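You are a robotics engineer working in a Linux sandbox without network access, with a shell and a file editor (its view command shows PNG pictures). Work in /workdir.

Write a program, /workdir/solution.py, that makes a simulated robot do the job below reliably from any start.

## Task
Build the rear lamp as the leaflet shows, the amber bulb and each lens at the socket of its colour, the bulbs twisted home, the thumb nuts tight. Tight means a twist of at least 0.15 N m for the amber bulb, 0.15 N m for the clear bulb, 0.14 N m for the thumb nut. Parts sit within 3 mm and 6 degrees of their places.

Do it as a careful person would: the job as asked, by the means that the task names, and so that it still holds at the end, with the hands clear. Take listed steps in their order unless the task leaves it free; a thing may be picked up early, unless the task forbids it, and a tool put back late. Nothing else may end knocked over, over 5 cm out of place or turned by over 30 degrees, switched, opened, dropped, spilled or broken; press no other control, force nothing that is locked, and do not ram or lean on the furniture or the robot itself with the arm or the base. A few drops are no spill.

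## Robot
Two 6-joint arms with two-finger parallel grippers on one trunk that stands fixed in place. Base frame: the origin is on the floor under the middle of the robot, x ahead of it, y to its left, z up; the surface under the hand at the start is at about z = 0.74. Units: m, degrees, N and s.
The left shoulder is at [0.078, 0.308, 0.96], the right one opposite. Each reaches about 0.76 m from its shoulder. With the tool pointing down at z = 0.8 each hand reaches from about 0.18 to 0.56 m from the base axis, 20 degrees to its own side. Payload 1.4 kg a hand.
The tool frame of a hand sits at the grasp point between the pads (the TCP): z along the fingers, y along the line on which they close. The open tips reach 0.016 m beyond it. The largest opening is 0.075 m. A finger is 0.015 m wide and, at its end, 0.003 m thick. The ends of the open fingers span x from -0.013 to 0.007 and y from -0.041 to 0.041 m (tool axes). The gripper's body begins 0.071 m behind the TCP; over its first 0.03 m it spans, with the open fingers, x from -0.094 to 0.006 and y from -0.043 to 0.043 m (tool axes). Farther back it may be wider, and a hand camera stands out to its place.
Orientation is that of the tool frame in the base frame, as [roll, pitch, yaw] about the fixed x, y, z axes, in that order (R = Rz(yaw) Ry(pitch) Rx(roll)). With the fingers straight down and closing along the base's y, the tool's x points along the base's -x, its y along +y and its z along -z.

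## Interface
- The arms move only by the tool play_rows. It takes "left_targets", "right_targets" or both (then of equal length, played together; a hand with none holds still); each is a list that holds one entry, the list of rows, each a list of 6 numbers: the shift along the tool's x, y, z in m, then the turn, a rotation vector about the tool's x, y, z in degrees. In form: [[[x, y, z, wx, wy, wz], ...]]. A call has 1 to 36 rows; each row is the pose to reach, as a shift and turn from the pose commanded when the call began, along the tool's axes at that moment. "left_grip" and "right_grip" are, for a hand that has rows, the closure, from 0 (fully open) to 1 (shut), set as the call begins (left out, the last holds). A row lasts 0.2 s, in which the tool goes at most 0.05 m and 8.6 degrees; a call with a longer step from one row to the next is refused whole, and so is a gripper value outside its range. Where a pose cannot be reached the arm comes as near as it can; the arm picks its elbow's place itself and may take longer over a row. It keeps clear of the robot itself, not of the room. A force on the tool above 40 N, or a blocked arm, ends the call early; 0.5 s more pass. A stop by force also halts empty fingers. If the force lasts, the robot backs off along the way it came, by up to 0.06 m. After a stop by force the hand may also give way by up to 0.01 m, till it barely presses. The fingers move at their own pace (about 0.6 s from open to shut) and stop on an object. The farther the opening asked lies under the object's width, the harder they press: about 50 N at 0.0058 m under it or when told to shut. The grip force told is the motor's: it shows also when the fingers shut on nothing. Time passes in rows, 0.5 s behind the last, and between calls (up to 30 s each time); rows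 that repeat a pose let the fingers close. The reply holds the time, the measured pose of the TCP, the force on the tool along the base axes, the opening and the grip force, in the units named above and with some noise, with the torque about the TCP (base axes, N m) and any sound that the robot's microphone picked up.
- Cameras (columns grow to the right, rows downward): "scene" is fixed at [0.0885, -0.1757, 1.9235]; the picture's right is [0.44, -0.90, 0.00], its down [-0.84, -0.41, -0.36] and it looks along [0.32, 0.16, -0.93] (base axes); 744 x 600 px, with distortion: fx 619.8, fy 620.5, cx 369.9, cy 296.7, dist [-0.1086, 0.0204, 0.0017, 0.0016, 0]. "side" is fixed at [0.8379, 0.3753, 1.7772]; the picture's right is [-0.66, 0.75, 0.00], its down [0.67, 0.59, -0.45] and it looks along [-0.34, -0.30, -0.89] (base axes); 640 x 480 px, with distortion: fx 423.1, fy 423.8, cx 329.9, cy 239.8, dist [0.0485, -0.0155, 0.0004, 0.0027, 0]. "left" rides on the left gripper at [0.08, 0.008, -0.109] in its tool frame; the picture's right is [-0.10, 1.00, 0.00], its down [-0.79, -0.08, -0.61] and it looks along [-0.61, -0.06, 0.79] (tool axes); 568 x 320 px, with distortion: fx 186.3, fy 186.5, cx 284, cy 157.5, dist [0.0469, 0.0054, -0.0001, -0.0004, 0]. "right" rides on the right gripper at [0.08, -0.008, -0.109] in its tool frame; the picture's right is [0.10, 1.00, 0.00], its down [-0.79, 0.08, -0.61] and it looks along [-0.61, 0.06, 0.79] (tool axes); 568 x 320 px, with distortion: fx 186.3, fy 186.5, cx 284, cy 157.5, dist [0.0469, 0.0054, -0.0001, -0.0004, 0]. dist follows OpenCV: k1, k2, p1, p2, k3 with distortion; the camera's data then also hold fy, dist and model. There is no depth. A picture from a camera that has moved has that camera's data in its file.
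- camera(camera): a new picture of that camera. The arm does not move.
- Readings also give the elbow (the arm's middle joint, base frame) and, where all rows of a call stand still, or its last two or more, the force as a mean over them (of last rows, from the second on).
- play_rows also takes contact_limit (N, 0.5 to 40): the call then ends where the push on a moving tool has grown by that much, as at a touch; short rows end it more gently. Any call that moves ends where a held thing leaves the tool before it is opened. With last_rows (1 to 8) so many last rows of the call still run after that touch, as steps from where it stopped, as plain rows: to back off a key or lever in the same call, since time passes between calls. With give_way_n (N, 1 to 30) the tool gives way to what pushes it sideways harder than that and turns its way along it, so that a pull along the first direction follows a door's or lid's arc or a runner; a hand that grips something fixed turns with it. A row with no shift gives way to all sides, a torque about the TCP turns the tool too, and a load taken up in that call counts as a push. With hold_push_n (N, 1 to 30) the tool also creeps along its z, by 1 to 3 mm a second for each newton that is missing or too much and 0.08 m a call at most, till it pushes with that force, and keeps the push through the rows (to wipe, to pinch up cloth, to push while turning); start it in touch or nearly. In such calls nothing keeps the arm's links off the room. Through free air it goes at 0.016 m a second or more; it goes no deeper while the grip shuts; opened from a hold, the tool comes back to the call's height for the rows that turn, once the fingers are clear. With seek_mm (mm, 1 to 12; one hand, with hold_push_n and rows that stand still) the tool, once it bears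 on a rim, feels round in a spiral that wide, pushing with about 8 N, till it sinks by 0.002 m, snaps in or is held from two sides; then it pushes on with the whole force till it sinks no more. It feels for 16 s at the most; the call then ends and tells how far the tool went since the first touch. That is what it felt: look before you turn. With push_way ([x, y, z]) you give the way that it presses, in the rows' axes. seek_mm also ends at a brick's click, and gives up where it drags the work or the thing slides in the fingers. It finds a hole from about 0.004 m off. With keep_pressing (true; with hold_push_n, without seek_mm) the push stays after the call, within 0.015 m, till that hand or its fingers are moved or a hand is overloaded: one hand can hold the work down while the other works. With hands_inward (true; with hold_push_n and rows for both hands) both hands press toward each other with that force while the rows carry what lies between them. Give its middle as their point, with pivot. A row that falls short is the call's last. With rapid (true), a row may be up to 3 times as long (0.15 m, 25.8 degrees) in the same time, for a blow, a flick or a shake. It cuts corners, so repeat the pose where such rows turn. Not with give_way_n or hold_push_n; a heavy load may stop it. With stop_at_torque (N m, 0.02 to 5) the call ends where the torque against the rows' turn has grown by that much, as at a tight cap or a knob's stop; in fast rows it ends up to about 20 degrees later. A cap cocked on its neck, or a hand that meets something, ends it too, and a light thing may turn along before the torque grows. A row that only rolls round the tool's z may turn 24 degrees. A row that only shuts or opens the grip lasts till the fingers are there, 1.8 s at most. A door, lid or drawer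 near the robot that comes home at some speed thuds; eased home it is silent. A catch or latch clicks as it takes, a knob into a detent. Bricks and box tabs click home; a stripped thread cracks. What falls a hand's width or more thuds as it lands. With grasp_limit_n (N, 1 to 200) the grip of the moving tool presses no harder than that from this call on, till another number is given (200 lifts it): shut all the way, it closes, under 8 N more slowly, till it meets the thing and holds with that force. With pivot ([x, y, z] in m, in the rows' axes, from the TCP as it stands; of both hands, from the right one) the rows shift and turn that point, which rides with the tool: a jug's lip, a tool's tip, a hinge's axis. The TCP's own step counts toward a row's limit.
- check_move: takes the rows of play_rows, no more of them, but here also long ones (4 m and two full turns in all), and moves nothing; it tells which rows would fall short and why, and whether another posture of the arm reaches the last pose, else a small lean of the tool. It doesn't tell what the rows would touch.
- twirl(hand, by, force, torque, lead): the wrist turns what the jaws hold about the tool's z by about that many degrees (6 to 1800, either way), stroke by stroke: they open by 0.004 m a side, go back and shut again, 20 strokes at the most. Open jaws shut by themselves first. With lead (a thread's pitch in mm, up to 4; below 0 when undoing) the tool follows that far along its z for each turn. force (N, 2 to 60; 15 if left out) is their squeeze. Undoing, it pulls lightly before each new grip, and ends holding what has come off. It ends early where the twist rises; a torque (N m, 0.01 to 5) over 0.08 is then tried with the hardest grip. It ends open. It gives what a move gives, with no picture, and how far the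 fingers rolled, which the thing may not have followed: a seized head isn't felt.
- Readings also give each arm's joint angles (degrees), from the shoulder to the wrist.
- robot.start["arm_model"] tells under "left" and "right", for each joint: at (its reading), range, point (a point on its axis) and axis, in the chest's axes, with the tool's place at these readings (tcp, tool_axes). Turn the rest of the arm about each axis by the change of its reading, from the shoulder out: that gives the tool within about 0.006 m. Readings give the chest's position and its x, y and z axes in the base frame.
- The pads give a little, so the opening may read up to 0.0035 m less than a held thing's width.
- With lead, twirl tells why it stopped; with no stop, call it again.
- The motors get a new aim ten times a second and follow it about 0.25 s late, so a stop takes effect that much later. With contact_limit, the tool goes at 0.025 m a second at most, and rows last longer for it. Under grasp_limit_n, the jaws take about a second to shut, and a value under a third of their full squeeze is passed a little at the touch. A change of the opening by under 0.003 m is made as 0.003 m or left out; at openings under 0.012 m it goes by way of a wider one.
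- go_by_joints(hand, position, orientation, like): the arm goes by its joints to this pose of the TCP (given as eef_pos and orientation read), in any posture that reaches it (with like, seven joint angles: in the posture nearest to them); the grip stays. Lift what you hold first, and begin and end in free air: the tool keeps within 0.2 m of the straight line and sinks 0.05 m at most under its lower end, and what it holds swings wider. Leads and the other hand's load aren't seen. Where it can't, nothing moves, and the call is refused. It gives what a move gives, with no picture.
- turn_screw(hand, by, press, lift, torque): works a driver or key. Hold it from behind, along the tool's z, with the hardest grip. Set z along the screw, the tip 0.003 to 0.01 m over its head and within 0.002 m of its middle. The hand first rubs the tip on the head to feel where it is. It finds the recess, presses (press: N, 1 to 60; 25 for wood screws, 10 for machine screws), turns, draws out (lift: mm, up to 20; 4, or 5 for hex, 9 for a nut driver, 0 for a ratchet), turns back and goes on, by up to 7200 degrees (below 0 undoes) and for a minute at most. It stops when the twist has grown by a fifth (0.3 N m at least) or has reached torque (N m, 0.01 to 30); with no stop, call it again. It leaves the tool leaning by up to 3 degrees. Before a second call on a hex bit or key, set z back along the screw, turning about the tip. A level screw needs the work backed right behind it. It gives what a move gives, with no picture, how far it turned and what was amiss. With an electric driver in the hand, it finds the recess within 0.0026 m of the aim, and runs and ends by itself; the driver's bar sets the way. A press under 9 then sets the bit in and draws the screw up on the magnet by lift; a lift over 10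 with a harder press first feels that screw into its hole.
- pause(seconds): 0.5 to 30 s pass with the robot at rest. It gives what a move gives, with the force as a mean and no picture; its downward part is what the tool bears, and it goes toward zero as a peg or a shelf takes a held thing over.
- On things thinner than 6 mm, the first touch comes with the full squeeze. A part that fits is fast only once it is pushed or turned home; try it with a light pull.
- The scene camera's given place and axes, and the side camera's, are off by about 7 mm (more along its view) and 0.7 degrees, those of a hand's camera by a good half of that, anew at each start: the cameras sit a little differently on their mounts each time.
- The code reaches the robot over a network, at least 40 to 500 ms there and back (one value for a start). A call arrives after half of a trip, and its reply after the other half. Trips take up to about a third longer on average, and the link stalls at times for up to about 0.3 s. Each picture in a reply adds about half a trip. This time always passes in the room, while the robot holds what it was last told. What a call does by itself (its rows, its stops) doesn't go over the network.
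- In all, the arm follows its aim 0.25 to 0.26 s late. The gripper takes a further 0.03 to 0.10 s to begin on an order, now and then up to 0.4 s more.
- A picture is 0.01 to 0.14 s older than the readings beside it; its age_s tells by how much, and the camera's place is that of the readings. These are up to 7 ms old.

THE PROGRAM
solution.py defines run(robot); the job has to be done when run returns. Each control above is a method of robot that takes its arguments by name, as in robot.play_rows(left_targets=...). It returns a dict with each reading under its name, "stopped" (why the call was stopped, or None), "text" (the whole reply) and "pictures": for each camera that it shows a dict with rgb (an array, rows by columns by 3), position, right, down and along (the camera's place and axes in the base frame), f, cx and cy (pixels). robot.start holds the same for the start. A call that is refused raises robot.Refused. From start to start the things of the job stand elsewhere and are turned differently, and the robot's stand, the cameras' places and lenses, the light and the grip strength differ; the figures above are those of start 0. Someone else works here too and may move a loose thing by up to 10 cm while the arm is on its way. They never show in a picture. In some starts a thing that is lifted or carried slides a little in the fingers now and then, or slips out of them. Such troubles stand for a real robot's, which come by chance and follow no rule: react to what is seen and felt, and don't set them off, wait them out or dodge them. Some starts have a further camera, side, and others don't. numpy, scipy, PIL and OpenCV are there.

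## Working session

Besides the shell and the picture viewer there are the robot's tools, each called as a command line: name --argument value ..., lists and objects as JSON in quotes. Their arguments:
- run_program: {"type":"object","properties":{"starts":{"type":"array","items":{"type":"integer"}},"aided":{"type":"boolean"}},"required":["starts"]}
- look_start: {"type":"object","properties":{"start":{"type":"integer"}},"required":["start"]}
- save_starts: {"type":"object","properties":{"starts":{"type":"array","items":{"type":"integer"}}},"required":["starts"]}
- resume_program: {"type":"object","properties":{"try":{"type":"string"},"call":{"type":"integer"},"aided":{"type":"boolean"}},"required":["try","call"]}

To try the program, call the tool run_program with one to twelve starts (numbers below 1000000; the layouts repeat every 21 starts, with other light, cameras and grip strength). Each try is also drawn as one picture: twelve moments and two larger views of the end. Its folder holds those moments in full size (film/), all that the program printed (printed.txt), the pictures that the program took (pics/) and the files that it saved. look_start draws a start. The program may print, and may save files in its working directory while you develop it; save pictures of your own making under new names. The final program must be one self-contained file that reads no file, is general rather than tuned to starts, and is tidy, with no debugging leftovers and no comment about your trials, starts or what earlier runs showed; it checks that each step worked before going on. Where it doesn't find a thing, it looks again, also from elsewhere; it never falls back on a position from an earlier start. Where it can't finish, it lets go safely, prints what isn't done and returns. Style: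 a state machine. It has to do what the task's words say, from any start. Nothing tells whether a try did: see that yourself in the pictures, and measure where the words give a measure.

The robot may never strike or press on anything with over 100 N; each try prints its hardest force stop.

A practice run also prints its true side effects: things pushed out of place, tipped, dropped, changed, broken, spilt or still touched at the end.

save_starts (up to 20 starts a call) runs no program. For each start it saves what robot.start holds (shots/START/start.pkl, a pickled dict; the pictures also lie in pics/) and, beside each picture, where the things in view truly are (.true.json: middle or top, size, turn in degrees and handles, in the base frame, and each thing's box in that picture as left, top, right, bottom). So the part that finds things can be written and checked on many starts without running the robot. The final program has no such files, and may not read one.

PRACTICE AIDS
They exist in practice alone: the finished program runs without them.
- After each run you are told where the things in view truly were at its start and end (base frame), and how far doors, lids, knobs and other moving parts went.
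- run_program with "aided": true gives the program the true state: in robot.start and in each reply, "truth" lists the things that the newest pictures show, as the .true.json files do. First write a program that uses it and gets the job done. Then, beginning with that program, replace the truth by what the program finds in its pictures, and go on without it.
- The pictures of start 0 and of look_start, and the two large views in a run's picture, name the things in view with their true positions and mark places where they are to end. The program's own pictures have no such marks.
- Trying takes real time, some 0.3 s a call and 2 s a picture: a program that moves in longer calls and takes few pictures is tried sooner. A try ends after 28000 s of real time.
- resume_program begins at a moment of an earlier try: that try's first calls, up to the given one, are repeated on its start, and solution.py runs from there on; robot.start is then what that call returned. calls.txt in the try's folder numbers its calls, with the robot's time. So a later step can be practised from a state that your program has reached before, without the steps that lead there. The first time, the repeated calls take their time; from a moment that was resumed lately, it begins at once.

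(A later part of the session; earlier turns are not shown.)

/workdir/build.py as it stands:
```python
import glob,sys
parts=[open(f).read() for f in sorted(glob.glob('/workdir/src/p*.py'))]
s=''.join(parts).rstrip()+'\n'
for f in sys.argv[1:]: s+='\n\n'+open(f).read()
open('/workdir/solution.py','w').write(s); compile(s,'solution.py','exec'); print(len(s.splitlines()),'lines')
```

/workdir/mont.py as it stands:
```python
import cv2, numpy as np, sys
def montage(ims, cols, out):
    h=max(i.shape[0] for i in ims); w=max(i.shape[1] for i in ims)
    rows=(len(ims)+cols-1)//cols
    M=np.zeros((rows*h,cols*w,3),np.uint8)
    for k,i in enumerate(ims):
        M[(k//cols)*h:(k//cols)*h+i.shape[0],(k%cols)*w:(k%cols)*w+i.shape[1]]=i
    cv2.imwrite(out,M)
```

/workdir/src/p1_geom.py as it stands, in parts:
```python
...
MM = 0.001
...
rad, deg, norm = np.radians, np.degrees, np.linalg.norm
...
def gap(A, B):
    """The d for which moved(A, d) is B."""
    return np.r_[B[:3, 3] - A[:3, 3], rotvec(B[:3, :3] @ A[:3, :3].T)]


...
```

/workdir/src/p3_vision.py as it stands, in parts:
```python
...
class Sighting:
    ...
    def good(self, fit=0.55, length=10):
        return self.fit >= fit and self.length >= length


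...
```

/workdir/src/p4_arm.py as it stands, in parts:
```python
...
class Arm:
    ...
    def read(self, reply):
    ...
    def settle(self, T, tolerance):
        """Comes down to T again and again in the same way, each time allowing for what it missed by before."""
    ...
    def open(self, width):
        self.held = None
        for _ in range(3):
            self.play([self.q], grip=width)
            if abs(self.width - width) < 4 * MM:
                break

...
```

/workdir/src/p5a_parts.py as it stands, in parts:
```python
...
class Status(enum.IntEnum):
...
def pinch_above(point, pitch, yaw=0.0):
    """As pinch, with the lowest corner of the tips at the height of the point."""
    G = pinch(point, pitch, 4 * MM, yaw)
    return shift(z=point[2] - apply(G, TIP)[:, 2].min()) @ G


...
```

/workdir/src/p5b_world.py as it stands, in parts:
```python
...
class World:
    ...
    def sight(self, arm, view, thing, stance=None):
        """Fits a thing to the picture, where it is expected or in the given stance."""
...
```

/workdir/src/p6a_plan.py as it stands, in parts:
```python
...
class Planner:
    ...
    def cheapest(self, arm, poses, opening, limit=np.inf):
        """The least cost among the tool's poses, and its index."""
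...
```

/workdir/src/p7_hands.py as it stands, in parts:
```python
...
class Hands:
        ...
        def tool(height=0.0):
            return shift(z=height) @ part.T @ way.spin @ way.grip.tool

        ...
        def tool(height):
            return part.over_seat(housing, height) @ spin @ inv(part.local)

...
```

```bash
cd /workdir && cat src/p7_hands.py src/p8_job.py exp/dev.py; cat last.sh
```

```text
# ---------------------------------------------------------------- what the hands do

PARKED_SWING = rad(90)
SLIDE = spread(4, 4, 8, 4)
TIGHT, SNUG, RUBBING = 0.27, 0.19, 0.08


class Hands:
    """The skills. One arm at a time is out over the bench; the other waits at the side."""

    def __init__(self, world):
        self.world, self.arm = world, None

    def park(self, arm=None):
        arm, self.arm = arm or self.arm, None
        if arm:
            way = Planner(self.world, arm.held).route(arm, np.r_[arm.q[0], FOLDED[1:]])
            arm.travel(way + [np.r_[SIDE[arm.hand] * PARKED_SWING, FOLDED[1:]]], 0.22)

    def go(self, arm, T, opening=None):
        goal = arm.reading_for(T)
        if np.isnan(goal).any():
            raise Trouble(f"the {arm.hand} arm cannot reach that far")
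        if arm is not self.arm:
            self.park()
            self.arm = arm
            arm.travel([np.r_[np.clip(goal[0], -rad(45), rad(45)), FOLDED[1:]]], 0.22)
        if opening is not None and abs(arm.width - opening) > 2 * MM:
            arm.open(opening)
        arm.travel(Planner(self.world, arm.held).route(arm, goal), 0.12 if arm.held else 0.2)

    def rise(self, height=0.05):
        arm = self.arm
        if np.isnan(arm.reading_for(shift(z=height) @ arm.T)).any():
            arm.travel([arm.q + RAISE * height / 0.08], 0.06)
        else:
            arm.glide(shift(z=height) @ arm.T, free=False)

    def view(self, point, distance, turn=0.0, arms=None):
        """Brings a camera, with open fingers, to where it sees a point well."""
        self.go(*Planner(self.world).viewpoint(point, distance, turn, arms), OPENING)

    def see(self, item):
        """Looks at a thing that has to be in view; tells whether it was there."""
        item.loosen(spread(0.4, 0.05, 0.05, 0.2))
        return self.world.identify(self.arm, self.world.look(self.arm, item), item)

    def expect(self, item):
        if not self.see(item):
            item.status = Status.SPOTTED
            raise Trouble(f"the {item.name} is not where it was")

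    def see_held(self, view):
        part = self.arm.held
        self.world.observe(self.arm, view, part, [Stance(part.T, SLIDE, 0.15)])

    # Carrying

    def pick_up(self, part, way):
        """Tells whether the part is held; it is left alone if it turns out to lie otherwise than planned for."""
        arm = way.arm

        def tool(height=0.0):
            return shift(z=height) @ part.T @ way.spin @ way.grip.tool

        planned = tool()
        self.go(arm, tool(0.05), part.opening)
        for height in (0.022, 0.0):
            self.expect(part)
            change = gap(planned, tool())
            if norm(change[:3]) > 8 * MM or norm(change[3:]) > rad(10):
                self.rise(0.03)
                return False
            arm.glide(tool(height), 0.04, free=height > 0)
        part.status = Status.SPOTTED
        if gap(tool(), arm.T)[2] > 6 * MM:
            raise Trouble(f"the fingers did not get down to the {part.name}")
        arm.shut(part.force)
        if not part.widths[0] < arm.width < part.widths[1]:
            raise Trouble(f"the grip on the {part.name} is {arm.width / MM:.0f} mm wide")
        local = inv(arm.T) @ part.T @ way.spin
        local[1, 3] -= apply(local, way.grip.tool[:3, 3])[1]
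        part.put(arm.T @ local, part.in_hand, arm)
        part.status, arm.held, arm.held_width = Status.KNOWN, part, arm.width
        self.rise()
        self.see_held(self.world.picture(arm))
        return True

    def end_spin(self, goal):
        """The spin in which the held part can best be brought to a pose."""
        arm, part = self.arm, self.arm.held
        cost, i = Planner(self.world, part).cheapest(arm, goal @ part.spins @ inv(part.local), part.release)
        return part.spins[i] if cost < np.inf else None

    def let_go(self, T, cov, parent=None):
        part = self.arm.held
        part.put(T, cov, parent)
        self.arm.open(part.release)
        self.rise()

    def set_down(self, goal):
        arm, part, spin = self.arm, self.arm.held, self.end_spin(goal)
        if spin is None:
            raise Trouble(f"there is no way to put the {part.name} down")
        self.go(arm, shift(z=0.04) @ goal @ spin @ inv(part.local))
        self.see_held(self.world.look(arm))
        arm.glide(shift(z=-2 * MM) @ goal @ spin @ inv(part.local), 0.04, free=False)
        part.status = Status.SPOTTED
        self.let_go(shift(*gap(goal @ spin, part.T)[:2]) @ goal, spread(2.5, 0.3, 0.3, 3))
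        self.see(part)

    def put_aside(self):
        """Puts the held part down: a plate on its rest, any other at a free spot clear of the housing."""
        part, housing = self.arm.held, self.world.housing
        if isinstance(part, Plate):
            goals = [self.world.rests[part].T @ shift(z=part.raised)]
        else:
            around = apply(housing.T, box((-200, 200), (-90, 90), (0, 0)))
            spots = Planner(self.world, part).free_spots(part, [around])
            spots.sort(key=lambda spot: spot[0] + 5 * norm(spot[1] - part.middle()[:2]))
            goals = [T for _, (x, y) in spots for T in part.set_downs(x, y)]
        self.set_down(next((T for T in goals if self.end_spin(T) is not None), goals[0]))

    def stir(self, T, radius):
        """Slides the tool round a pose in a spiral, out and in again."""
        a = np.linspace(0, 8 * np.pi, 33)[1:]
        r = radius * np.minimum(np.minimum(a / (5 * np.pi), 1), (8 * np.pi - a) / np.pi)
        self.arm.follow([self.arm.reading_for(shift(x, y) @ T) for x, y in zip(r * np.cos(a), r * np.sin(a))], free=False)

    def fit(self):
        """Lowers the held part into its seat, and lets go."""
        arm, part, housing = self.arm, self.arm.held, self.world.housing
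        spin = self.end_spin(part.over_seat(housing, (part.aim + part.entered) / 2))
        if spin is None:
            raise Trouble(f"there is no way to bring the {part.name} to its seat")

        def tool(height):
            return part.over_seat(housing, height) @ spin @ inv(part.local)

        def look():
            housing.loosen(spread(0.3, 0.02, 0.02, 0.1))
            view = self.world.look(arm, housing)
            if not self.world.identify(arm, view, housing):
                housing.status = Status.SPOTTED
                raise Trouble("the housing is not where it was")
            self.see_held(view)

        def entered():
            return apply(inv(housing.T), part.T[:3, 3])[2] < part.entered

        self.go(arm, tool(part.hover + 0.035))
        look()
        for _ in range(3):
            arm.glide(tool(part.hover), 0.04)
            look()
            arm.settle(tool(part.hover), 0.8 * MM)
            arm.glide(tool(part.aim), 0.025, free=False)
            if not entered():
                self.stir(tool(part.aim), 4 * MM)
            housing.loosen(spread(1, 0.02, 0.02, 0.4))
            if entered():
                break
            self.rise(part.hover - part.entered)
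        else:
            raise Trouble(f"the {part.name} does not go in")
        part.status, part.turned = Status.SEATED, 0.0
        self.let_go(part.over_seat(housing, part.seat), spread(0.4, 0.2, 0.1, 0.1), housing)

    # Turning

    def turn_home(self, part, arm, pitch, first, last):
        """Turns a bulb or a nut clockwise, stroke by stroke, until it is tight."""
        housing = self.world.housing

        def tool(yaw):
            return pose(p=part.over_seat(housing, 0)[:3, 3]) @ part.turn_grip(pitch, yaw)

        def swing(start, end, free):
            count = int(np.ceil(abs(end - start) / rad(7.5)))
            arm.follow([arm.reading_for(tool(yaw)) for yaw in np.linspace(start, end, count + 1)[1:]], free)

        first = min(first, (first + last) / 2 + rad(part.most_turn) / 4)
        self.go(arm, shift(z=0.05) @ tool(first), part.turn_opening)
        self.expect(housing)
        arm.glide(tool(first), 0.04)
        while part.turned < part.most_turn:
            self.expect(housing)
            yaw, torque, snug = first - rad(7), 0.0, 0
            swing(first, yaw, True)
            idle = arm.moment[2]
            arm.shut(50)
            if not part.widths[0] < arm.width < part.widths[1]:
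                self.unseat(part)
                raise Trouble(f"the {part.name} is not in its seat")
            while yaw > last and torque < TIGHT and snug < 4:
                step = min(rad(part.turn_step if torque < RUBBING else 5), yaw - last + 1e-6)
                swing(yaw, yaw - step, False)
                yaw, part.turned, torque = yaw - step, part.turned + deg(step), arm.moment[2] - idle
                snug = snug + 1 if torque > SNUG else 0
            arm.open(part.turn_opening)
            housing.loosen(spread(1.5, 0.02, 0.02, 0.6 if torque < RUBBING else 3))
            if torque >= TIGHT or snug >= 4:
                part.status = Status.DONE
                return self.rise()
            swing(yaw, first, True)
        self.unseat(part)
        raise Trouble(f"the {part.name} does not get tight")

    @staticmethod
    def unseat(part):
        part.put(part.T, spread(5, 3, 3, 3))
        part.status = Status.SPOTTED

    # Hauling the housing

    def pull(self, stud, pull):
        """Pinches a stud and draws the housing along the bench by it."""
        world, housing = self.world, self.world.housing
        planner = Planner(world, housing)
        height = 44 * MM if world.bezel.parent is housing else 36 * MM
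        steps = [shift(*pull * t) for t in np.linspace(0, 1, 5)]

        def tool(pitch, yaw):
            return pinch_above(apply(housing.T, (stud, 0, height)), pitch, yaw)

        options = []
        for arm, pitch, turn in itertools.product(world.arms, range(0, 56, 5), rad([0, -30, 30])):
            yaw = heading(apply(housing.T, (stud, 0, 0)) + np.r_[pull / 2, 0] - ARM_BASE[arm.hand]) + turn
            poses = np.array(steps) @ tool(pitch, yaw)
            cost = planner.strain(arm, poses).max() + (pitch / 35) ** 2 + abs(turn)
            options.append((cost + max(planner.crowding(T, 0.02) for T in poses) if cost < 9 else np.inf, arm, pitch, yaw))
        cost, arm, pitch, yaw = min(options, key=lambda option: option[0])
        if cost == np.inf:
            raise Trouble("no hand can pull the housing")
        before = housing.T
        self.go(arm, shift(z=0.05) @ tool(pitch, yaw), 36 * MM)
        self.expect(housing)
        if norm(gap(before, housing.T)[:2]) > 0.01:
            return
        arm.glide(tool(pitch, yaw), 0.04, free=False)
        arm.shut(20)
        if not 2 * MM < arm.width < 22 * MM:
            raise Trouble("the fingers missed the stud")
        start, held = tool(pitch, yaw), arm.T
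        housing.status = Status.SPOTTED
        try:
            arm.glide(steps[-1] @ start, 0.05, free=False)
            short = pull - gap(held, arm.T)[:2]
            if 6 * MM < norm(short) < 0.03:
                arm.glide(shift(*short) @ steps[-1] @ start, 0.04, free=False)
        finally:
            housing.put(on_bench(*trailed(place_of(housing.T), stud, gap(held, arm.T)[:2])), spread(6, 0.3, 0.1, 4))
        arm.open(30 * MM)
        self.rise()


# ---------------------------------------------------------------- the job as a state machine

State = enum.Enum("State", "START CALIBRATE SURVEY INSPECT CHOOSE HAUL FETCH FIT CHECK TURN RECOVER FINISH GIVE_UP END")


class Job:
    """Each state is the method of its name, and returns the next state."""
    MOST_SETBACKS, MOST_PULLS = 14, 9

    def __init__(self, robot):
        self.world = w = World(robot)
        self.hands = Hands(w)
        self.steps = [w.reflectors, w.bulbs, [w.seal], w.lenses, [w.bezel], w.nuts]
        self.parts = [part for step in self.steps for part in step]
        self.item, self.calibrated, self.housing_placed = None, False, False
        self.setbacks, self.pulls = 0, 0

    def run(self):
        state = State.START
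        while state is not State.END:
            state = self.step(state)

    def step(self, state):
        try:
            return getattr(self, state.name.lower())()
        except (Trouble, self.world.arms[0].robot.Refused) as trouble:
            print(f"{state.name.lower()}: {trouble}")
            self.setbacks += 1
            return State.RECOVER if self.setbacks <= self.MOST_SETBACKS else State.GIVE_UP

    def start(self):
        for arm in self.world.arms:
            self.hands.park(arm)
            if not any(self.world.learn_mount(arm) for _ in range(2)):
                print(f"the {arm.hand} camera's mount is taken as given")
        return State.CALIBRATE

    def calibrate(self):
        """Both hands look at the long parts from several sides, which tells how their joints are off."""
        w, hands = self.world, self.hands
        hands.park()
        long = [w.housing, w.seal, w.bezel]
        for camera in w.cameras:
            if any(item.status == Status.LOST for item in long):
                w.survey(camera)
        for arm in w.arms:
            seen = sorted((t for t in long if t.status > Status.LOST), key=lambda t: norm(t.middle() - ARM_BASE[arm.hand]))
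            hits = 0
            for item in sorted(seen[:2], key=lambda t: t is w.bezel):
                for distance, turn in ((0.16, 0), (0.12, rad(40) * SIDE[arm.hand] * (-1) ** hits)):
                    hands.view(item.middle(), distance, turn, [arm])
                    hits += w.observe(arm, w.picture(arm), item)
            if hits < 2:
                for item in long:
                    item.status = Status.LOST
                raise Trouble(f"the {arm.hand} camera did not find the long parts")
        w.rests = {plate: Rest(w.belief, plate) for plate in (w.seal, w.bezel) if plate.status > Status.LOST}
        self.calibrated = True
        hands.park()
        w.survey(w.cameras[0])
        return State.SURVEY

    def survey(self):
        """Looks for what is lost: with the fixed cameras, then with the hands from all over the bench."""
        w, hands = self.world, self.hands

        def missing():
            return any(item.status == Status.LOST for item in [w.housing] + self.parts)

        for camera in w.cameras:
            if missing():
                hands.park()
                w.survey(camera)
        front, right, left = w.edges
        for y, x in itertools.product(np.linspace(left - 0.15, right + 0.15, 4), (front + 0.1, front + 0.3)):
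            if missing():
                hands.view(np.array([x, y, BENCH]), 0.2)
                w.look(hands.arm)
                w.survey(hands.arm)
        if missing():
            w.false_hits.clear()
        return State.CHOOSE

    def inspect(self):
        """Takes a close look at a thing whose place is known only roughly, and at others like it nearby."""
        w, hands, item = self.world, self.hands, self.item
        for turn in rad([0, 50, -50]):
            hands.view(item.middle(), 0.06 + item.shape.radius / 2, turn)
            view = w.look(hands.arm)
            for other in [item] + [t for t in w.small_parts if t is not item]:
                if other is item or (other.status == Status.SPOTTED and view.shows(other.cloud()).all()
                                     and norm(other.middle() - view.T[:3, 3]) < 0.24):
                    w.identify(hands.arm, view, other)
            if item.status >= Status.KNOWN and (item is not w.housing or item.sockets):
                return State.CHOOSE
        if item in w.small_parts:
            w.false_hits.append((item.name, item.cloud()))
        item.status = Status.LOST
        return State.SURVEY

    def choose(self):
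        """Picks the first thing that is still to do, in the leaflet's order."""
        w = self.world
        if not self.calibrated:
            return State.CALIBRATE
        unsure = [item for item in [w.housing] + self.parts if item.status == Status.SPOTTED]
        if unsure:
            hand = (self.hands.arm or w.arms[0]).T[:3, 3]
            self.item = min(unsure, key=lambda item: (item is not w.housing, norm(item.middle() - hand)))
            return State.INSPECT
        step = next((step for step in self.steps if any(part.status < Status.DONE for part in step)), None)
        if step is None:
            return State.FINISH
        self.item = max((part for part in step if part.status < Status.DONE), key=lambda part: part.status)
        if Status.LOST in (w.housing.status, self.item.status):
            self.setbacks += 3
            return State.SURVEY if self.setbacks <= self.MOST_SETBACKS else State.GIVE_UP
        if self.item.status == Status.SEATED and not self.item.most_turn:
            return State.CHECK
        if not self.housing_placed:
            return State.HAUL
        return State.TURN if self.item.status == Status.SEATED else State.FETCH

    def haul(self):
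        """Makes one step of bringing the housing within easy reach: clears a part away, or pulls at a stud."""
        way, blockers = Haul(self.world).plan()
        if not way or self.pulls >= self.MOST_PULLS:
            self.housing_placed = True
            return State.CHOOSE
        swept = [at_places(HOUSING.cloud * 1.15, passed).reshape(-1, 3) for _, _, passed in way]
        if not blockers:
            self.pulls += 1
            self.hands.pull(*way[0][:2])
        elif not any(self.move_away(part, swept) for part in blockers):
            raise Trouble("the way of the housing cannot be cleared")
        return State.CHOOSE

    def move_away(self, part, keep_out, goal=None):
        way = Planner(self.world, part).relay(part, goal, keep_out)
        if way and self.hands.pick_up(part, way):
            self.hands.set_down(way.goal)
        return way is not None

    def fetch(self):
        """Picks up the handiest part of this step; if none can go straight to its seat, first puts one elsewhere."""
        w = self.world
        step = next(step for step in self.steps if self.item in step)
        tasks = [(part, x, part.over_seat(w.housing, (part.aim + part.entered) / 2, x))
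                 for part in step if part.status == Status.KNOWN for x in w.seats(part)]
        best, limit = None, 16
        for part, x, goal in tasks:
            way = Planner(w, part).transfer(part, part.T, goal, limit)
            if way:
                best, limit = (part, x, way), way.cost
        if best:
            self.item, self.item.seat_x, way = best
            return State.FIT if self.hands.pick_up(self.item, way) else State.CHOOSE
        if any(self.move_away(part, [], goal) for part, _, goal in tasks) or any(self.clear_for(*task) for task in tasks):
            return State.CHOOSE
        self.housing_placed = False
        raise Trouble(f"there is no way to bring the {self.item.name} to its seat")

    def clear_for(self, part, _, goal):
        """Moves a small part away that keeps the hand from this one, or from its seat."""
        w = self.world
        others = [t for t in w.small_parts if t is not part and t.status == Status.KNOWN]
        planner = Planner(w, part, *others)
        way = planner.transfer(part, part.T, goal) or planner.relay(part, goal)
        if way is None:
            return False
        hand = apply(part.T @ way.spin @ way.grip.tool, gripper_cloud(round(part.opening / MM)))
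        keep_out = [hand[hand[:, 2] < BENCH + 0.07], part.cloud(), apply(way.goal, part.shape.cloud * 2)]
        floor = Floor(keep_out)
        near = sorted(others, key=lambda t: floor.room(t.cloud()).min())
        return any(self.move_away(t, keep_out) for t in near if floor.room(t.cloud()).min() < 0.02)

    def fit(self):
        self.hands.fit()
        return State.CHOOSE

    def check(self):
        """Looks whether a part that was let go sits in its seat."""
        w, hands, part = self.world, self.hands, self.item
        for turn in rad([0, 50, -50]):
            hands.view(part.middle(), 0.06 + part.shape.radius / 3, turn, hands.arm and [hands.arm])
            w.housing.loosen(spread(0.5, 0.02, 0.02, 0.2))
            view = w.look(hands.arm, part)
            seated = w.sight(hands.arm, view, part)
            astray = w.sight(hands.arm, view, part, Stance(part.T, spread(3, 8, 6, 2), 0))
            if seated.good() and seated.fit > astray.fit - 0.12:
                part.status = Status.DONE
                return State.CHOOSE
        hands.unseat(part)
        raise Trouble(f"the {part.name} is not seated")

    def turn(self):
        w, part = self.world, self.item
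        stroke = Planner(w, part).stroke(part, pose(p=part.over_seat(w.housing, 0)[:3, 3]))
        if stroke is None:
            self.housing_placed = False
            raise Trouble(f"no hand can turn the {part.name}")
        self.hands.turn_home(part, *stroke)
        return State.CHOOSE

    def recover(self):
        """Frees the hand and lifts it. What it held is put down, or is looked for where it fell."""
        w, hands, arm = self.world, self.hands, self.hands.arm
        if arm:
            part = arm.held
            if part and arm.width < arm.held_width / 2:
                part.put(part.resting(part.T[:3, :3], *part.middle()[:2]), spread(8, 1, 1, 3))
                part.status, arm.held = Status.SPOTTED, None
            elif not part:
                arm.open(min(arm.width + 14 * MM, OPENING))
            if arm.T[2, 3] < BENCH + 0.13:
                hands.rise()
            if arm.held:
                hands.put_aside()
        w.housing.loosen(spread(2, 0.02, 0.02, 1))
        return State.CHOOSE

    def finish(self):
        self.hands.park()
        print("The lamp is built.")
        return State.END

    def give_up(self):
        arm = self.hands.arm
        for action in (self.recover, lambda: arm and arm.open(OPENING), self.hands.park):
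            try:
                action()
            except (Trouble, self.world.arms[0].robot.Refused) as trouble:
                print(f"give up: {trouble}")
        print("Not done:", ", ".join(part.name for part in self.parts if part.status < Status.DONE))
        return State.END


def run(robot):
    Job(robot).run()
import pickle,sys,types,time,os,traceback
np.set_printoptions(precision=1,suppress=True,linewidth=250)
LOG=open('log.txt','w')
def say(*a): print(*a,file=LOG,flush=True)
sys.modules['sol']=types.ModuleType('sol')
for _k,_v in list(globals().items()):
    if isinstance(_v,type) and _v.__module__ in(__name__,'builtins','__main__') and _k[0]!='_':
        try: _v.__module__='sol'; setattr(sys.modules['sol'],_k,_v)
        except TypeError: pass
class Counting:
    def __init__(s,robot,n=0): s.r,s.n,s.start,s.Refused,s.truth,s.t,s.last=robot,n,robot.start,robot.Refused,[],0,None
    def __getattr__(s,k):
        if k.startswith('_'): raise AttributeError(k)
        f=getattr(s.r,k)
        def g(**kw):
            s.n+=1; r=f(**kw); s.t=r.get('time_s',s.t); s.last=r
            if k=='camera': s.truth=r.get('truth') or []
            for l in r['text'].split('\n'):
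                if 'sound' in l or 'heard' in l or 'out of reach' in l: say('  !!',s.n,l[:160])
            return r
        return g
RB=[None]; JOB=[None]
TN={'housing':'lamp housing','seal':'blue seal','bezel':'chrome bezel','reflector':'reflector bowl'}
def true_of(t):
    c=[u for u in RB[0].truth if u['name']==TN.get(t.name,t.name)]
    return min(c,key=lambda u:norm(u['centre']-t.middle())) if c else None
def terr(t):
    u=true_of(t)
    if not u: return ''
    c=np.array(u['centre'])
    if t.name=='housing': y=rad(u['yaw']); c=c+.007*np.array([np.sin(y),-np.cos(y),0]); c[2]=t.middle()[2]
    return f"e{np.round((t.middle()-c)*1e3).astype(int).tolist()}".replace(' ','')+(f"t{u['tilt']:.0f}/{deg(tilt_of(t.T)):.0f}" if u['tilt'] or tilt_of(t.T)>.03 else '')
def overlay(view,sets,k=2):
    im=cv2.resize((255*(view.rgb[...,::-1]/255.)**0.75).astype(np.uint8),None,fx=k,fy=k,interpolation=cv2.INTER_CUBIC)
    for pts,col in sets:
        for u in pts: cv2.circle(im,tuple(np.round((u+0.5)*k-0.5).astype(int)),0,col,-1)
    return im
SEEN=[]
def flush():
    if not SEEN: return
    view=SEEN[0][0]; best={}
    for v,t,s,st,at,took in SEEN: best.setdefault(t,[]).append((s,st,at,took))
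    o=[]; marks=[]
    for t,l in best.items():
        k=next((e for e in l if e[3]),None); e=k or max(l,key=lambda e:e[0].fit)
        o.append(f"{t.name.replace('reflector','refl').replace('thumb ','')}{'' if k else '?'} {l[0][0].fit:.2f}"+(f">{e[0].fit:.2f}" if e is not l[0] else f"~{max(x[0].fit for x in l[1:]):.2f}" if len(l)>1 else '')+f"/{e[0].length:.0f}{terr(t)}"); marks.append((e[2],(0,255,0) if k else (0,0,255)))
    say(f'  L{view.n}',' | '.join(o)); cv2.imwrite(f'L_{view.n}.jpg',overlay(view,marks),[1,92]); SEEN.clear()
def wrap_(cls,name,after=None,before=None):
    f=getattr(cls,name)
    def g(self,*a,**k):
        if before: before(self,*a,**k)
        r=f(self,*a,**k)
        if after: after(r,self,*a,**k)
        return r
    setattr(cls,name,g)
def _pic(v,W,eye):
    v.n=RB[0].n
wrap_(World,'picture',_pic,lambda *a:flush())
wrap_(World,'sight',lambda s,W,a,v,t,st=None:SEEN.append([v,t,s,st,Contour(v,t.pieces(),s.T,[p for u in W.things(t) for p in u.placed()]).at,False]))
def _took(r,W,eye,v,t,s):
    for e in SEEN:
        if e[2] is s: e[5]=True
wrap_(World,'take_in',_took)
wrap_(Arm,'play',None,lambda *a,**k:flush())
wrap_(World,'survey',lambda r,W,eye:say('  survey',getattr(eye,'name',None) or eye.hand,np.array(W.edges)*1e3,' | '.join(f"{t.name} {'LOST' if t.status==0 else terr(t)}" for t in W.items if t.status<2)))
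wrap_(Arm,'shut',lambda r,a,f:say(f'  shut {a.width*1e3:.1f} {a.squeeze} z{a.T[2,3]*1e3-740:.0f}'))
def _pick(H,p,w):
    T=p.T@w.spin@w.grip.tool; say(f'  pick {p.name} {p.middle()*1e3} {w.arm.hand} cost {w.cost:.1f} lean {deg(np.arccos(-T[2,2])):.0f} pitch {deg(np.arccos(-w.grip.tool[2,2])):.0f} -> {w.goal[:3,3]*1e3}')
wrap_(Hands,'pick_up',None,_pick)
wrap_(Hands,'pull',None,lambda H,s,p:say('  pull',s,p*1e3))
wrap_(Hands,'stir',None,lambda H,T,r:say('  stir',gap(T,H.arm.T)[:3]*1e3,H.arm.force))
def _rel(H,T,cov,parent=None):
    p=H.arm.held; say('  release',p.name,'off',(inv(T)@p.T)[:3,3]*1e3,'tilt',round(deg(tilt_of(inv(T)@p.T)),1),'F',H.arm.force)
wrap_(Hands,'let_go',None,_rel)
wrap_(Arm,'settle',lambda r,a,T,tol:say('  settled',gap(T,a.T)[:3]*1e3,RB[0].n-a._n),lambda a,T,tol:setattr(a,'_n',RB[0].n))
TQ=[]
def _fol(r,a,path,free=True):
    if sys._getframe(2).f_code.co_name=='swing':
        if not free or len(path)<3: TQ.append(round(a.moment[2]*100))
def _opn(a,w):
    if TQ: say('  torque',*TQ,'w',round(a.width*1e3,1),'turned',round(JOB[0].item.turned)); TQ.clear()
wrap_(Arm,'follow',_fol); wrap_(Arm,'open',None,_opn)
wrap_(Hands,'turn_home',None,lambda H,p,a,pit,f,l:say('  turn',p.name,a.hand,pit,round(deg(f)),round(deg(l))))
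_print=print
def print(*a,**k):
    if 'file' in k: return _print(*a,**k)
    flush(); say('  **',*a); _print(*a)
def save(J,state):
    r=RB[0]; eyes=J.world.arms+J.world.cameras
    for e in eyes: e.robot=None
    pickle.dump((J,state.name,r.n),open(f'ck_{r.n}.pkl','wb'))
    for e in eyes: e.robot=r
def load(robot,path):
    J,state,n=pickle.load(open(path,'rb')); RB[0]=Counting(robot,n)
    for e in J.world.arms+J.world.cameras: e.robot=RB[0]
    for a in J.world.arms: a.aim_known=a.aim_known
    JOB[0]=J; return J,State[state]
def drive(J,state,until=lambda J,s:False):
    t0=time.time()
    try:
        while state is not State.END and not until(J,state):
            if state is not State.CHOOSE: save(J,state); say(f'{state.name} {J.item.name if J.item else ""} @{RB[0].n} t{RB[0].t:.0f}')
            state=J.step(state); flush()
    except Exception:
        say(traceback.format_exc()); _print(traceback.format_exc()[-600:])
    say('END',state.name,'calls',RB[0].n,'t',RB[0].t,'real',round(time.time()-t0),'cpu',round(time.process_time()),'setbacks',J.setbacks)
def run(robot):
    RB[0]=Counting(robot); JOB[0]=J=Job(RB[0]); drive(J,State.START,UNTIL)
UNTIL=lambda J,s:False
d=$(ls -d runs/* | tail -1); echo $d; cat $d/log.txt | cut -c1-${1:-300}
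```

```bash
cd /workdir && python3 build.py exp/dev.py
```

```text
2305 lines
```

run_program --starts '[0]' --aided true

```text
start 0: the program ran to its end; ended at 664 s after 142 calls; force stops 0; side effects: none; picture: runs/029_start0/film.png
truly, at the start (base frame, m): lamp housing middle [0.462, -0.117, 0.764], turned 173.0 degrees; reflector bowl middle [0.479, 0.098, 0.756], turned -64.0 degrees; amber lens middle [0.442, -0.479, 0.759], turned 168.0 degrees; reflector bowl middle [0.584, 0.096, 0.756], turned 13.0 degrees; red lens middle [0.444, -0.245, 0.759], turned 2.0 degrees; reflector bowl middle [0.579, -0.001, 0.756], turned -159.0 degrees; clear lens middle [0.427, -0.356, 0.759], turned -78.0 degrees; blue seal middle [0.65, 0.306, 0.758], turned -89.0 degrees; chrome bezel middle [0.584, -0.371, 0.76], turned -100.0 degrees; amber bulb middle [0.326, 0.207, 0.751], turned 19.0 degrees; clear bulb middle [0.314, 0.299, 0.751], turned 114.0 degrees; clear bulb middle [0.319, 0.421, 0.751], turned 124.0 degrees; thumb nut middle [0.36, -0.216, 0.747], turned -160.0 degrees; thumb nut middle [0.349, -0.401, 0.747], turned 122.0 degrees; bulb block middle [0.383, 0.276, 0.748], turned -90.0 degrees; reflector block middle [0.478, 0.306, 0.747], turned -90.0 degrees
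truly, at the end (base frame, m): lamp housing middle [0.406, -0.061, 0.764], turned 129.0 degrees; reflector bowl middle [0.365, 0.001, 0.764], turned -86.0 degrees; amber lens middle [0.442, -0.479, 0.759], turned 168.0 degrees; reflector bowl middle [0.584, 0.096, 0.756], turned 13.0 degrees; red lens middle [0.444, -0.245, 0.759], turned 2.0 degrees; reflector bowl middle [0.579, -0.001, 0.756], turned -159.0 degrees; clear lens middle [0.427, -0.356, 0.759], turned -78.0 degrees; blue seal middle [0.65, 0.306, 0.758], turned -89.0 degrees; chrome bezel middle [0.584, -0.371, 0.76], turned -100.0 degrees; amber bulb middle [0.326, 0.207, 0.751], turned 19.0 degrees; clear bulb middle [0.314, 0.299, 0.751], turned 114.0 degrees; clear bulb middle [0.319, 0.421, 0.751], turned 124.0 degrees; thumb nut middle [0.36, -0.216, 0.747], turned -160.0 degrees; thumb nut middle [0.349, -0.401, 0.747], turned 122.0 degrees
fetch: the grip on the reflector is 14 mm wide
solution.py:1519: RuntimeWarning: invalid value encountered in scalar subtract
  cost = grip.cost + first + self.cheapest(arm, ends[1], part.release, limit - grip.cost - first)[0]
fetch: there is no way to bring the reflector to its seat
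fetch: there is no way to bring the reflector to its seat
fetch: there is no way to bring the reflector to its seat
fetch: there is no way to bring the reflector to its seat
fetch: there is no way to bring the reflector to its seat
fetch: there is no way to bring the reflector to its seat
fetch: there is no way to bring the reflector to its seat
fetch: there is no way to bring the reflector to its seat
fetch: there is no way to bring the reflector to its seat
fetch: there is no way to bring the reflector to its seat
fetch: there is no way to bring the reflector to its seat
fetch: there is no way to bring the reflector to its seat
fetch: there is no way to bring the reflector to its seat
fetch: there is no way to bring the reflector to its seat
Not done: reflector, reflector, amber bulb, clear bulb, clear bulb, seal, red lens, amber lens, clear lens, bezel, thumb nut, thumb nut
```

```bash
cd /workdir && sh last.sh 250 | tail -n +43 | head -60; ls runs/029_start0 | head -80 | tr '\n' ' '
```

```text
INSPECT housing @77 t147
  L80 bezel 0.75/95e[4,4,0] | red lens 0.84/78e[4,3,0] | housing 0.94/410e[4,3,0]
HAUL reflector @80 t150
FETCH reflector @80 t150
  pick reflector [480.7  87.6 760.1] left cost 1.5 lean 50 pitch 15 -> [368.6   4.4 749.6]
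  L85 housing? 0.46/219e[3,2,0] | refl? 0.07/55e[-7,6,3]t0/66 | refl? 0.17/108e[-5,-6,5]t0/65 | refl 0.23>0.72/149e[5,3,0]
FETCH reflector @86 t168
  pick reflector [484.5 101.2 756. ] left cost 1.1 lean 10 pitch 10 -> [368.7   3.7 749.6]
  L88 housing 0.87/382e[4,3,0] | seal 1.00/314e[6,-1,0] | refl? 1.00/12e[-7,7,3]t0/66 | refl? 0.00/18e[-4,-6,5]t0/65 | refl 0.64~0.77/153e[4,2,0]
  L90 housing 0.80/393e[4,3,0] | seal 0.99/269e[6,-1,0] | refl? 1.00/13e[-7,7,3]t0/66 | refl? 0.10/20e[-4,-6,5]t0/65 | refl 0.65~0.70/167e[4,2,0]
  shut 14.5 0.0 z46
  ** fetch: the grip on the reflector is 14 mm wide
RECOVER reflector @95 t182
INSPECT reflector @97 t185
  L100 housing 0.89/371e[1,1,0] | seal 0.99/302e[4,-2,0] | refl? 1.00/17e[-9,5,3]t0/66 | refl? 0.09/18e[-5,-7,5]t0/65 | refl 0.06>0.83/135e[2,0,0]
FETCH reflector @100 t187
  pick reflector [492.9 115.  756.2] left cost 1.1 lean 10 pitch 10 -> [366.2   2.6 750. ]
  L103 housing 0.82/370e[1,1,0] | seal 0.99/335e[3,-2,0] | refl? 0.40/24e[-9,5,3]t0/66 | refl 0.63>0.69/158e[1,0,0]
  L105 housing 0.73/365e[1,2,0] | seal 0.98/290e[3,-2,0] | refl 0.77/28e[-9,3,3]t0/67 | refl 0.75~0.75/169e[1,1,0]
  shut 51.5 12.3 z45
  L111 refl 0.74~0.83/133e[0,0,-1]t1/1
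FIT reflector @111 t202
  L113 housing 0.89/158e[1,1,0] | refl 0.60~0.60/133e[0,3,0]t1/1
  L115 housing 0.85/145e[1,1,0] | refl? 0.46~0.42/132e[0,3,0]
  settled [-0.2  0.8 -0.3] 3
  release reflector off [ 0.2 -0.  -0.1] tilt 0.1 F [0.5 0.1 5. ]
CHECK reflector @121 t220
  L124 housing 0.93/197e[0,2,0] | refl? 0.95>0.95/140e[1,2,1]
FETCH reflector @124 t222
  ** fetch: there is no way to bring the reflector to its seat
RECOVER reflector @124 t222
HAUL reflector @126 t255
FETCH reflector @126 t255
  ** fetch: there is no way to bring the reflector to its seat
RECOVER reflector @126 t255
HAUL reflector @127 t286
FETCH reflector @127 t286
  ** fetch: there is no way to bring the reflector to its seat
RECOVER reflector @127 t286
HAUL reflector @128 t316
FETCH reflector @128 t316
  ** fetch: there is no way to bring the reflector to its seat
RECOVER reflector @128 t316
HAUL reflector @129 t347
FETCH reflector @129 t347
  ** fetch: there is no way to bring the reflector to its seat
RECOVER reflector @129 t347
HAUL reflector @130 t378
FETCH reflector @130 t378
  ** fetch: there is no way to bring the reflector to its seat
RECOVER reflector @130 t378
HAUL reflector @131 t409
FETCH reflector @131 t409
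  ** fetch: there is no way to bring the reflector to its seat
RECOVER reflector @131 t409
HAUL reflector @132 t440
FETCH reflector @132 t440
  ** fetch: there is no way to bring the reflector to its seat
RECOVER reflector @132 t440
HAUL reflector @133 t470
L_10.jpg L_100.jpg L_103.jpg L_105.jpg L_111.jpg L_113.jpg L_115.jpg L_12.jpg L_124.jpg L_14.jpg L_16.jpg L_20.jpg L_22.jpg L_24.jpg L_26.jpg L_31.jpg L_33.jpg L_35.jpg L_37.jpg L_39.jpg L_41.jpg L_45.jpg L_47.jpg L_49.jpg L_54.jpg L_65.jpg L_69.jpg L_80.jpg L_85.jpg L_88.jpg L_90.jpg calls.txt ck_0.pkl ck_100.pkl ck_111.pkl ck_121.pkl ck_124.pkl ck_126.pkl ck_127.pkl ck_128.pkl ck_129.pkl ck_130.pkl ck_131.pkl ck_132.pkl ck_133.pkl ck_134.pkl ck_135.pkl ck_136.pkl ck_137.pkl ck_138.pkl ck_28.pkl ck_31.pkl ck_33.pkl ck_35.pkl ck_37.pkl ck_39.pkl ck_41.pkl ck_45.pkl ck_47.pkl ck_49.pkl ck_6.pkl ck_62.pkl ck_65.pkl ck_77.pkl ck_80.pkl ck_86.pkl ck_95.pkl ck_97.pkl film film.png log.txt pics printed.txt solution.py 
```

```bash
cd /workdir && cat > ml.py <<'E'
import sys,glob,cv2,numpy as np
from mont import montage
d=sys.argv[1]
if not d.startswith('runs'): d=sorted(glob.glob('runs/%s*'%('' if d=='-' else d.zfill(3))))[-1]
a=sys.argv[2:]; crop=None
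if a and ',' in a[0]: crop=list(map(int,a[0].split(','))); a=a[1:]
ims=[]
for n in a:
    im=cv2.imread(f'{d}/L_{n}.jpg')
    if crop: im=im[crop[1]:crop[3],crop[0]:crop[2]].copy()
    cv2.putText(im,n,(5,20),0,.7,(0,255,255),2); ims.append(im)
w=ims[0].shape[1]; cols=max(1,min(len(ims),1800//w)); 
while len(ims)%cols: ims.append(0*ims[0])
cv2.imwrite('v/m.jpg',np.vstack([np.hstack(ims[i:i+cols]) for i in range(0,len(ims),cols)]),[1,90])
E
python3 ml.py 29 200,0,1000,640 41 85 88 90 105 115
```

```text
(no output)
```

View /workdir/v/m.jpg

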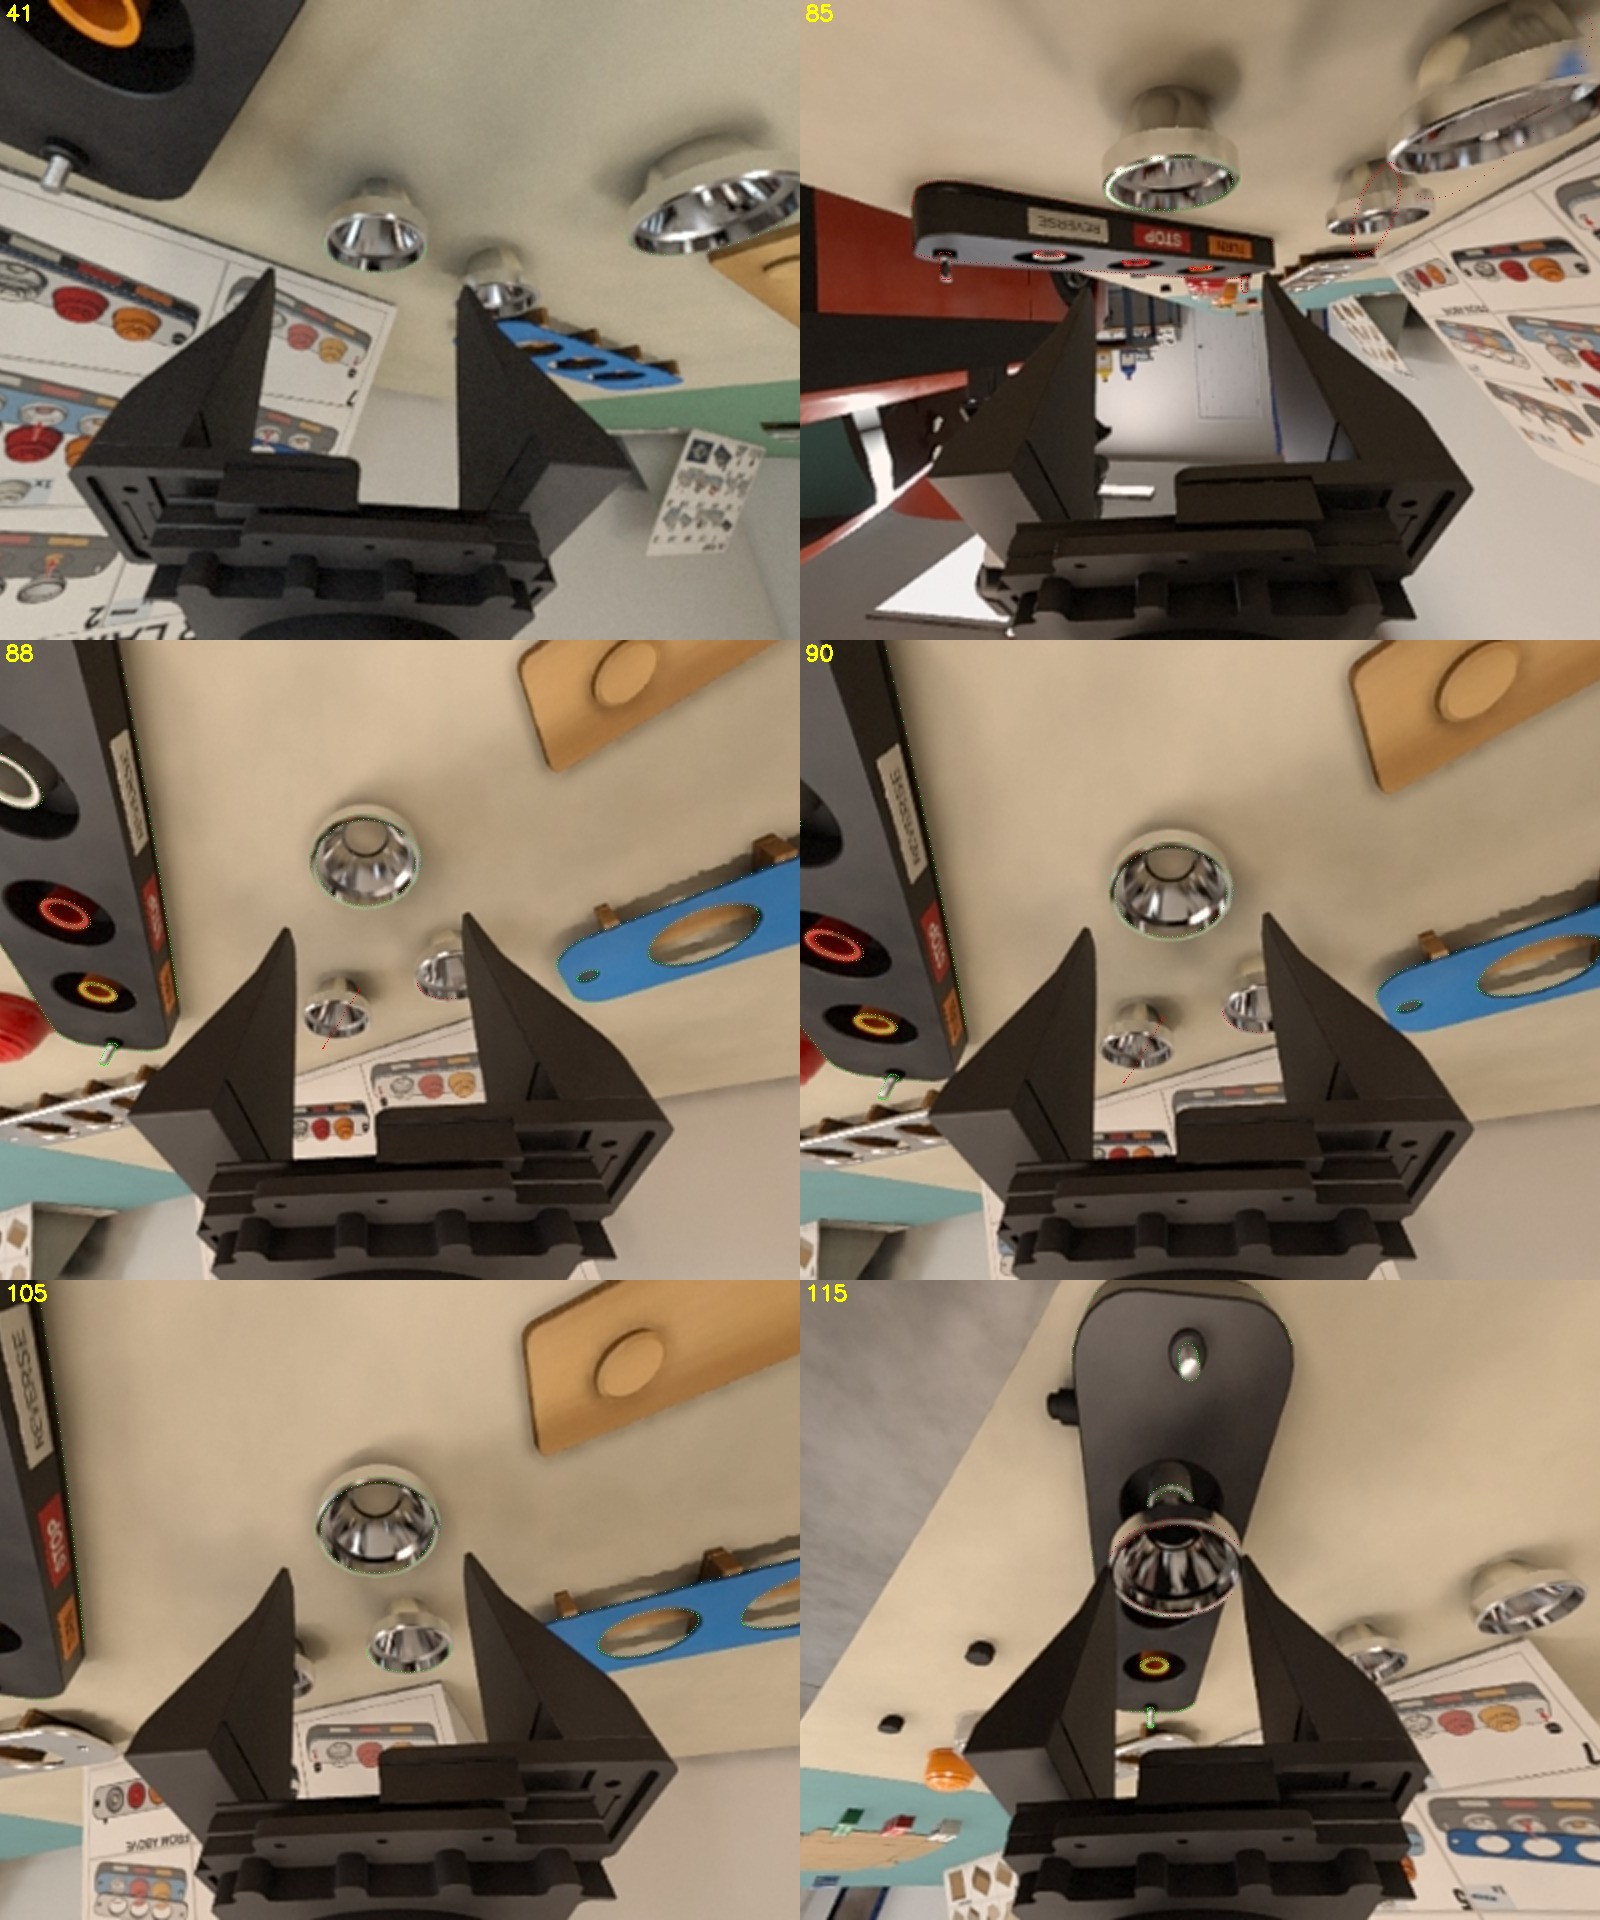

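```bash
cd /workdir && cat > ed.py <<'E'
import glob
def sub(old,new,count=1):
    hits=[f for f in glob.glob('/workdir/src/p*.py')+['/workdir/exp/dev.py'] if old in open(f).read()]
    assert len(hits)==1,(old[:60],hits)
    s=open(hits[0]).read(); assert count==0 or s.count(old)==count,(old[:60],s.count(old))
    open(hits[0],'w').write(s.replace(old,new))
E
python3 - <<'E'
from ed import sub
sub('''        return self.fit >= fit and self.length >= length
''','''        return self.fit >= fit and self.length >= length

    def evidence(self, handicap=0.0):
        """How much more of its contour lies on edges than would by chance."""
        return (self.fit - CHANCE_FIT - handicap) * self.length if self.good() else 0.0
''')
sub('''class Sighting:''','''CHANCE_FIT = 0.35


class Sighting:''')
sub('''        merit = best.fit if best.good() else 0
        for stance in stances if merit < sure else ():
            sighting = self.sight(arm, view, thing, stance)
            if sighting.good() and sighting.fit - stance.handicap > merit:
                best, chosen, merit = sighting, stance, sighting.fit - stance.handicap
''','''        merit = best.evidence()
        for stance in () if best.good(sure) else stances:
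            sighting = self.sight(arm, view, thing, stance)
            if sighting.evidence(stance.handicap) > merit:
                best, chosen, merit = sighting, stance, sighting.evidence(stance.handicap)
''')
sub('pinch_above((0, 0, 25.5 * MM), p)','pinch_above((0, 0, 21.5 * MM), p)')
sub('seat, hover, aim, entered = 8 * MM, 42 * MM, 5 * MM, 14 * MM','seat, hover, aim, entered = 8 * MM, 42 * MM, 6 * MM, 16 * MM')
sub('''            cost = grip.cost + first + self.cheapest(arm, ends[1], part.release, limit - grip.cost - first)[0]
''','''            if grip.cost + first >= limit:
                continue
            cost = grip.cost + first + self.cheapest(arm, ends[1], part.release, limit - grip.cost - first)[0]
''')
sub("if norm(gap(T, self.T)[:2]) < tolerance:","if norm(gap(T, self.T)[:3] * (1, 1, 0.7)) < tolerance:")
sub('''        part.status = Status.SPOTTED
        if gap(tool(), arm.T)[2] > 6 * MM:''','''        part.status = Status.SPOTTED
        arm.settle(tool(), 1.8 * MM)
        if gap(tool(), arm.T)[2] > 6 * MM:''')
E
python3 build.py exp/dev.py
```

```text
2315 lines
```

run_program --starts '[0]' --aided true

```text
start 0: the program ran to its end; ended at 1028 s after 467 calls; force stops 0; side effects: none; picture: runs/030_start0/film.png
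truly, at the start (base frame, m): lamp housing middle [0.462, -0.117, 0.764], turned 173.0 degrees; reflector bowl middle [0.479, 0.098, 0.756], turned -64.0 degrees; amber lens middle [0.442, -0.479, 0.759], turned 168.0 degrees; reflector bowl middle [0.584, 0.096, 0.756], turned 13.0 degrees; red lens middle [0.444, -0.245, 0.759], turned 2.0 degrees; reflector bowl middle [0.579, -0.001, 0.756], turned -159.0 degrees; clear lens middle [0.427, -0.356, 0.759], turned -78.0 degrees; blue seal middle [0.65, 0.306, 0.758], turned -89.0 degrees; chrome bezel middle [0.584, -0.371, 0.76], turned -100.0 degrees; amber bulb middle [0.326, 0.207, 0.751], turned 19.0 degrees; clear bulb middle [0.314, 0.299, 0.751], turned 114.0 degrees; clear bulb middle [0.319, 0.421, 0.751], turned 124.0 degrees; thumb nut middle [0.36, -0.216, 0.747], turned -160.0 degrees; thumb nut middle [0.349, -0.401, 0.747], turned 122.0 degrees; bulb block middle [0.383, 0.276, 0.748], turned -90.0 degrees; reflector block middle [0.478, 0.306, 0.747], turned -90.0 degrees
truly, at the end (base frame, m): lamp housing middle [0.382, -0.064, 0.764], turned 134.0 degrees; reflector bowl middle [0.509, 0.074, 0.756], turned -44.0 degrees; amber lens middle [0.442, -0.479, 0.759], turned 168.0 degrees; reflector bowl middle [0.335, -0.006, 0.764], turned 89.0 degrees; red lens middle [0.444, -0.245, 0.759], turned 2.0 degrees; reflector bowl middle [0.503, 0.077, 0.781], turned -128.0 degrees; clear lens middle [0.427, -0.356, 0.759], turned -78.0 degrees; blue seal middle [0.65, 0.306, 0.758], turned -89.0 degrees; chrome bezel middle [0.584, -0.371, 0.76], turned -100.0 degrees; amber bulb middle [0.326, 0.207, 0.751], turned 19.0 degrees; clear bulb middle [0.314, 0.299, 0.751], turned 114.0 degrees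; clear bulb middle [0.319, 0.421, 0.751], turned 124.0 degrees; thumb nut middle [0.36, -0.216, 0.747], turned -160.0 degrees; thumb nut middle [0.349, -0.401, 0.747], turned 122.0 degrees
check: the reflector is not seated
fit: there is no way to bring the reflector to its seat
check: the reflector is not seated
fetch: the reflector is not where it was
fit: the housing is not where it was
recover: the left arm cannot reach that far
fetch: the reflector is not where it was
fit: the reflector does not go in
check: the reflector is not seated
fetch: the reflector is not where it was
fetch: the reflector is not where it was
fetch: the left arm stopped: stopped in row 7 (left hand): the arm was blocked; the commanded pose is now the measured one
fit: the reflector does not go in
fetch: there is no way to bring the reflector to its seat
fetch: there is no way to bring the reflector to its seat
Not done: reflector, reflector, reflector, amber bulb, clear bulb, clear bulb, seal, red lens, amber lens, clear lens, bezel, thumb nut, thumb nut
```

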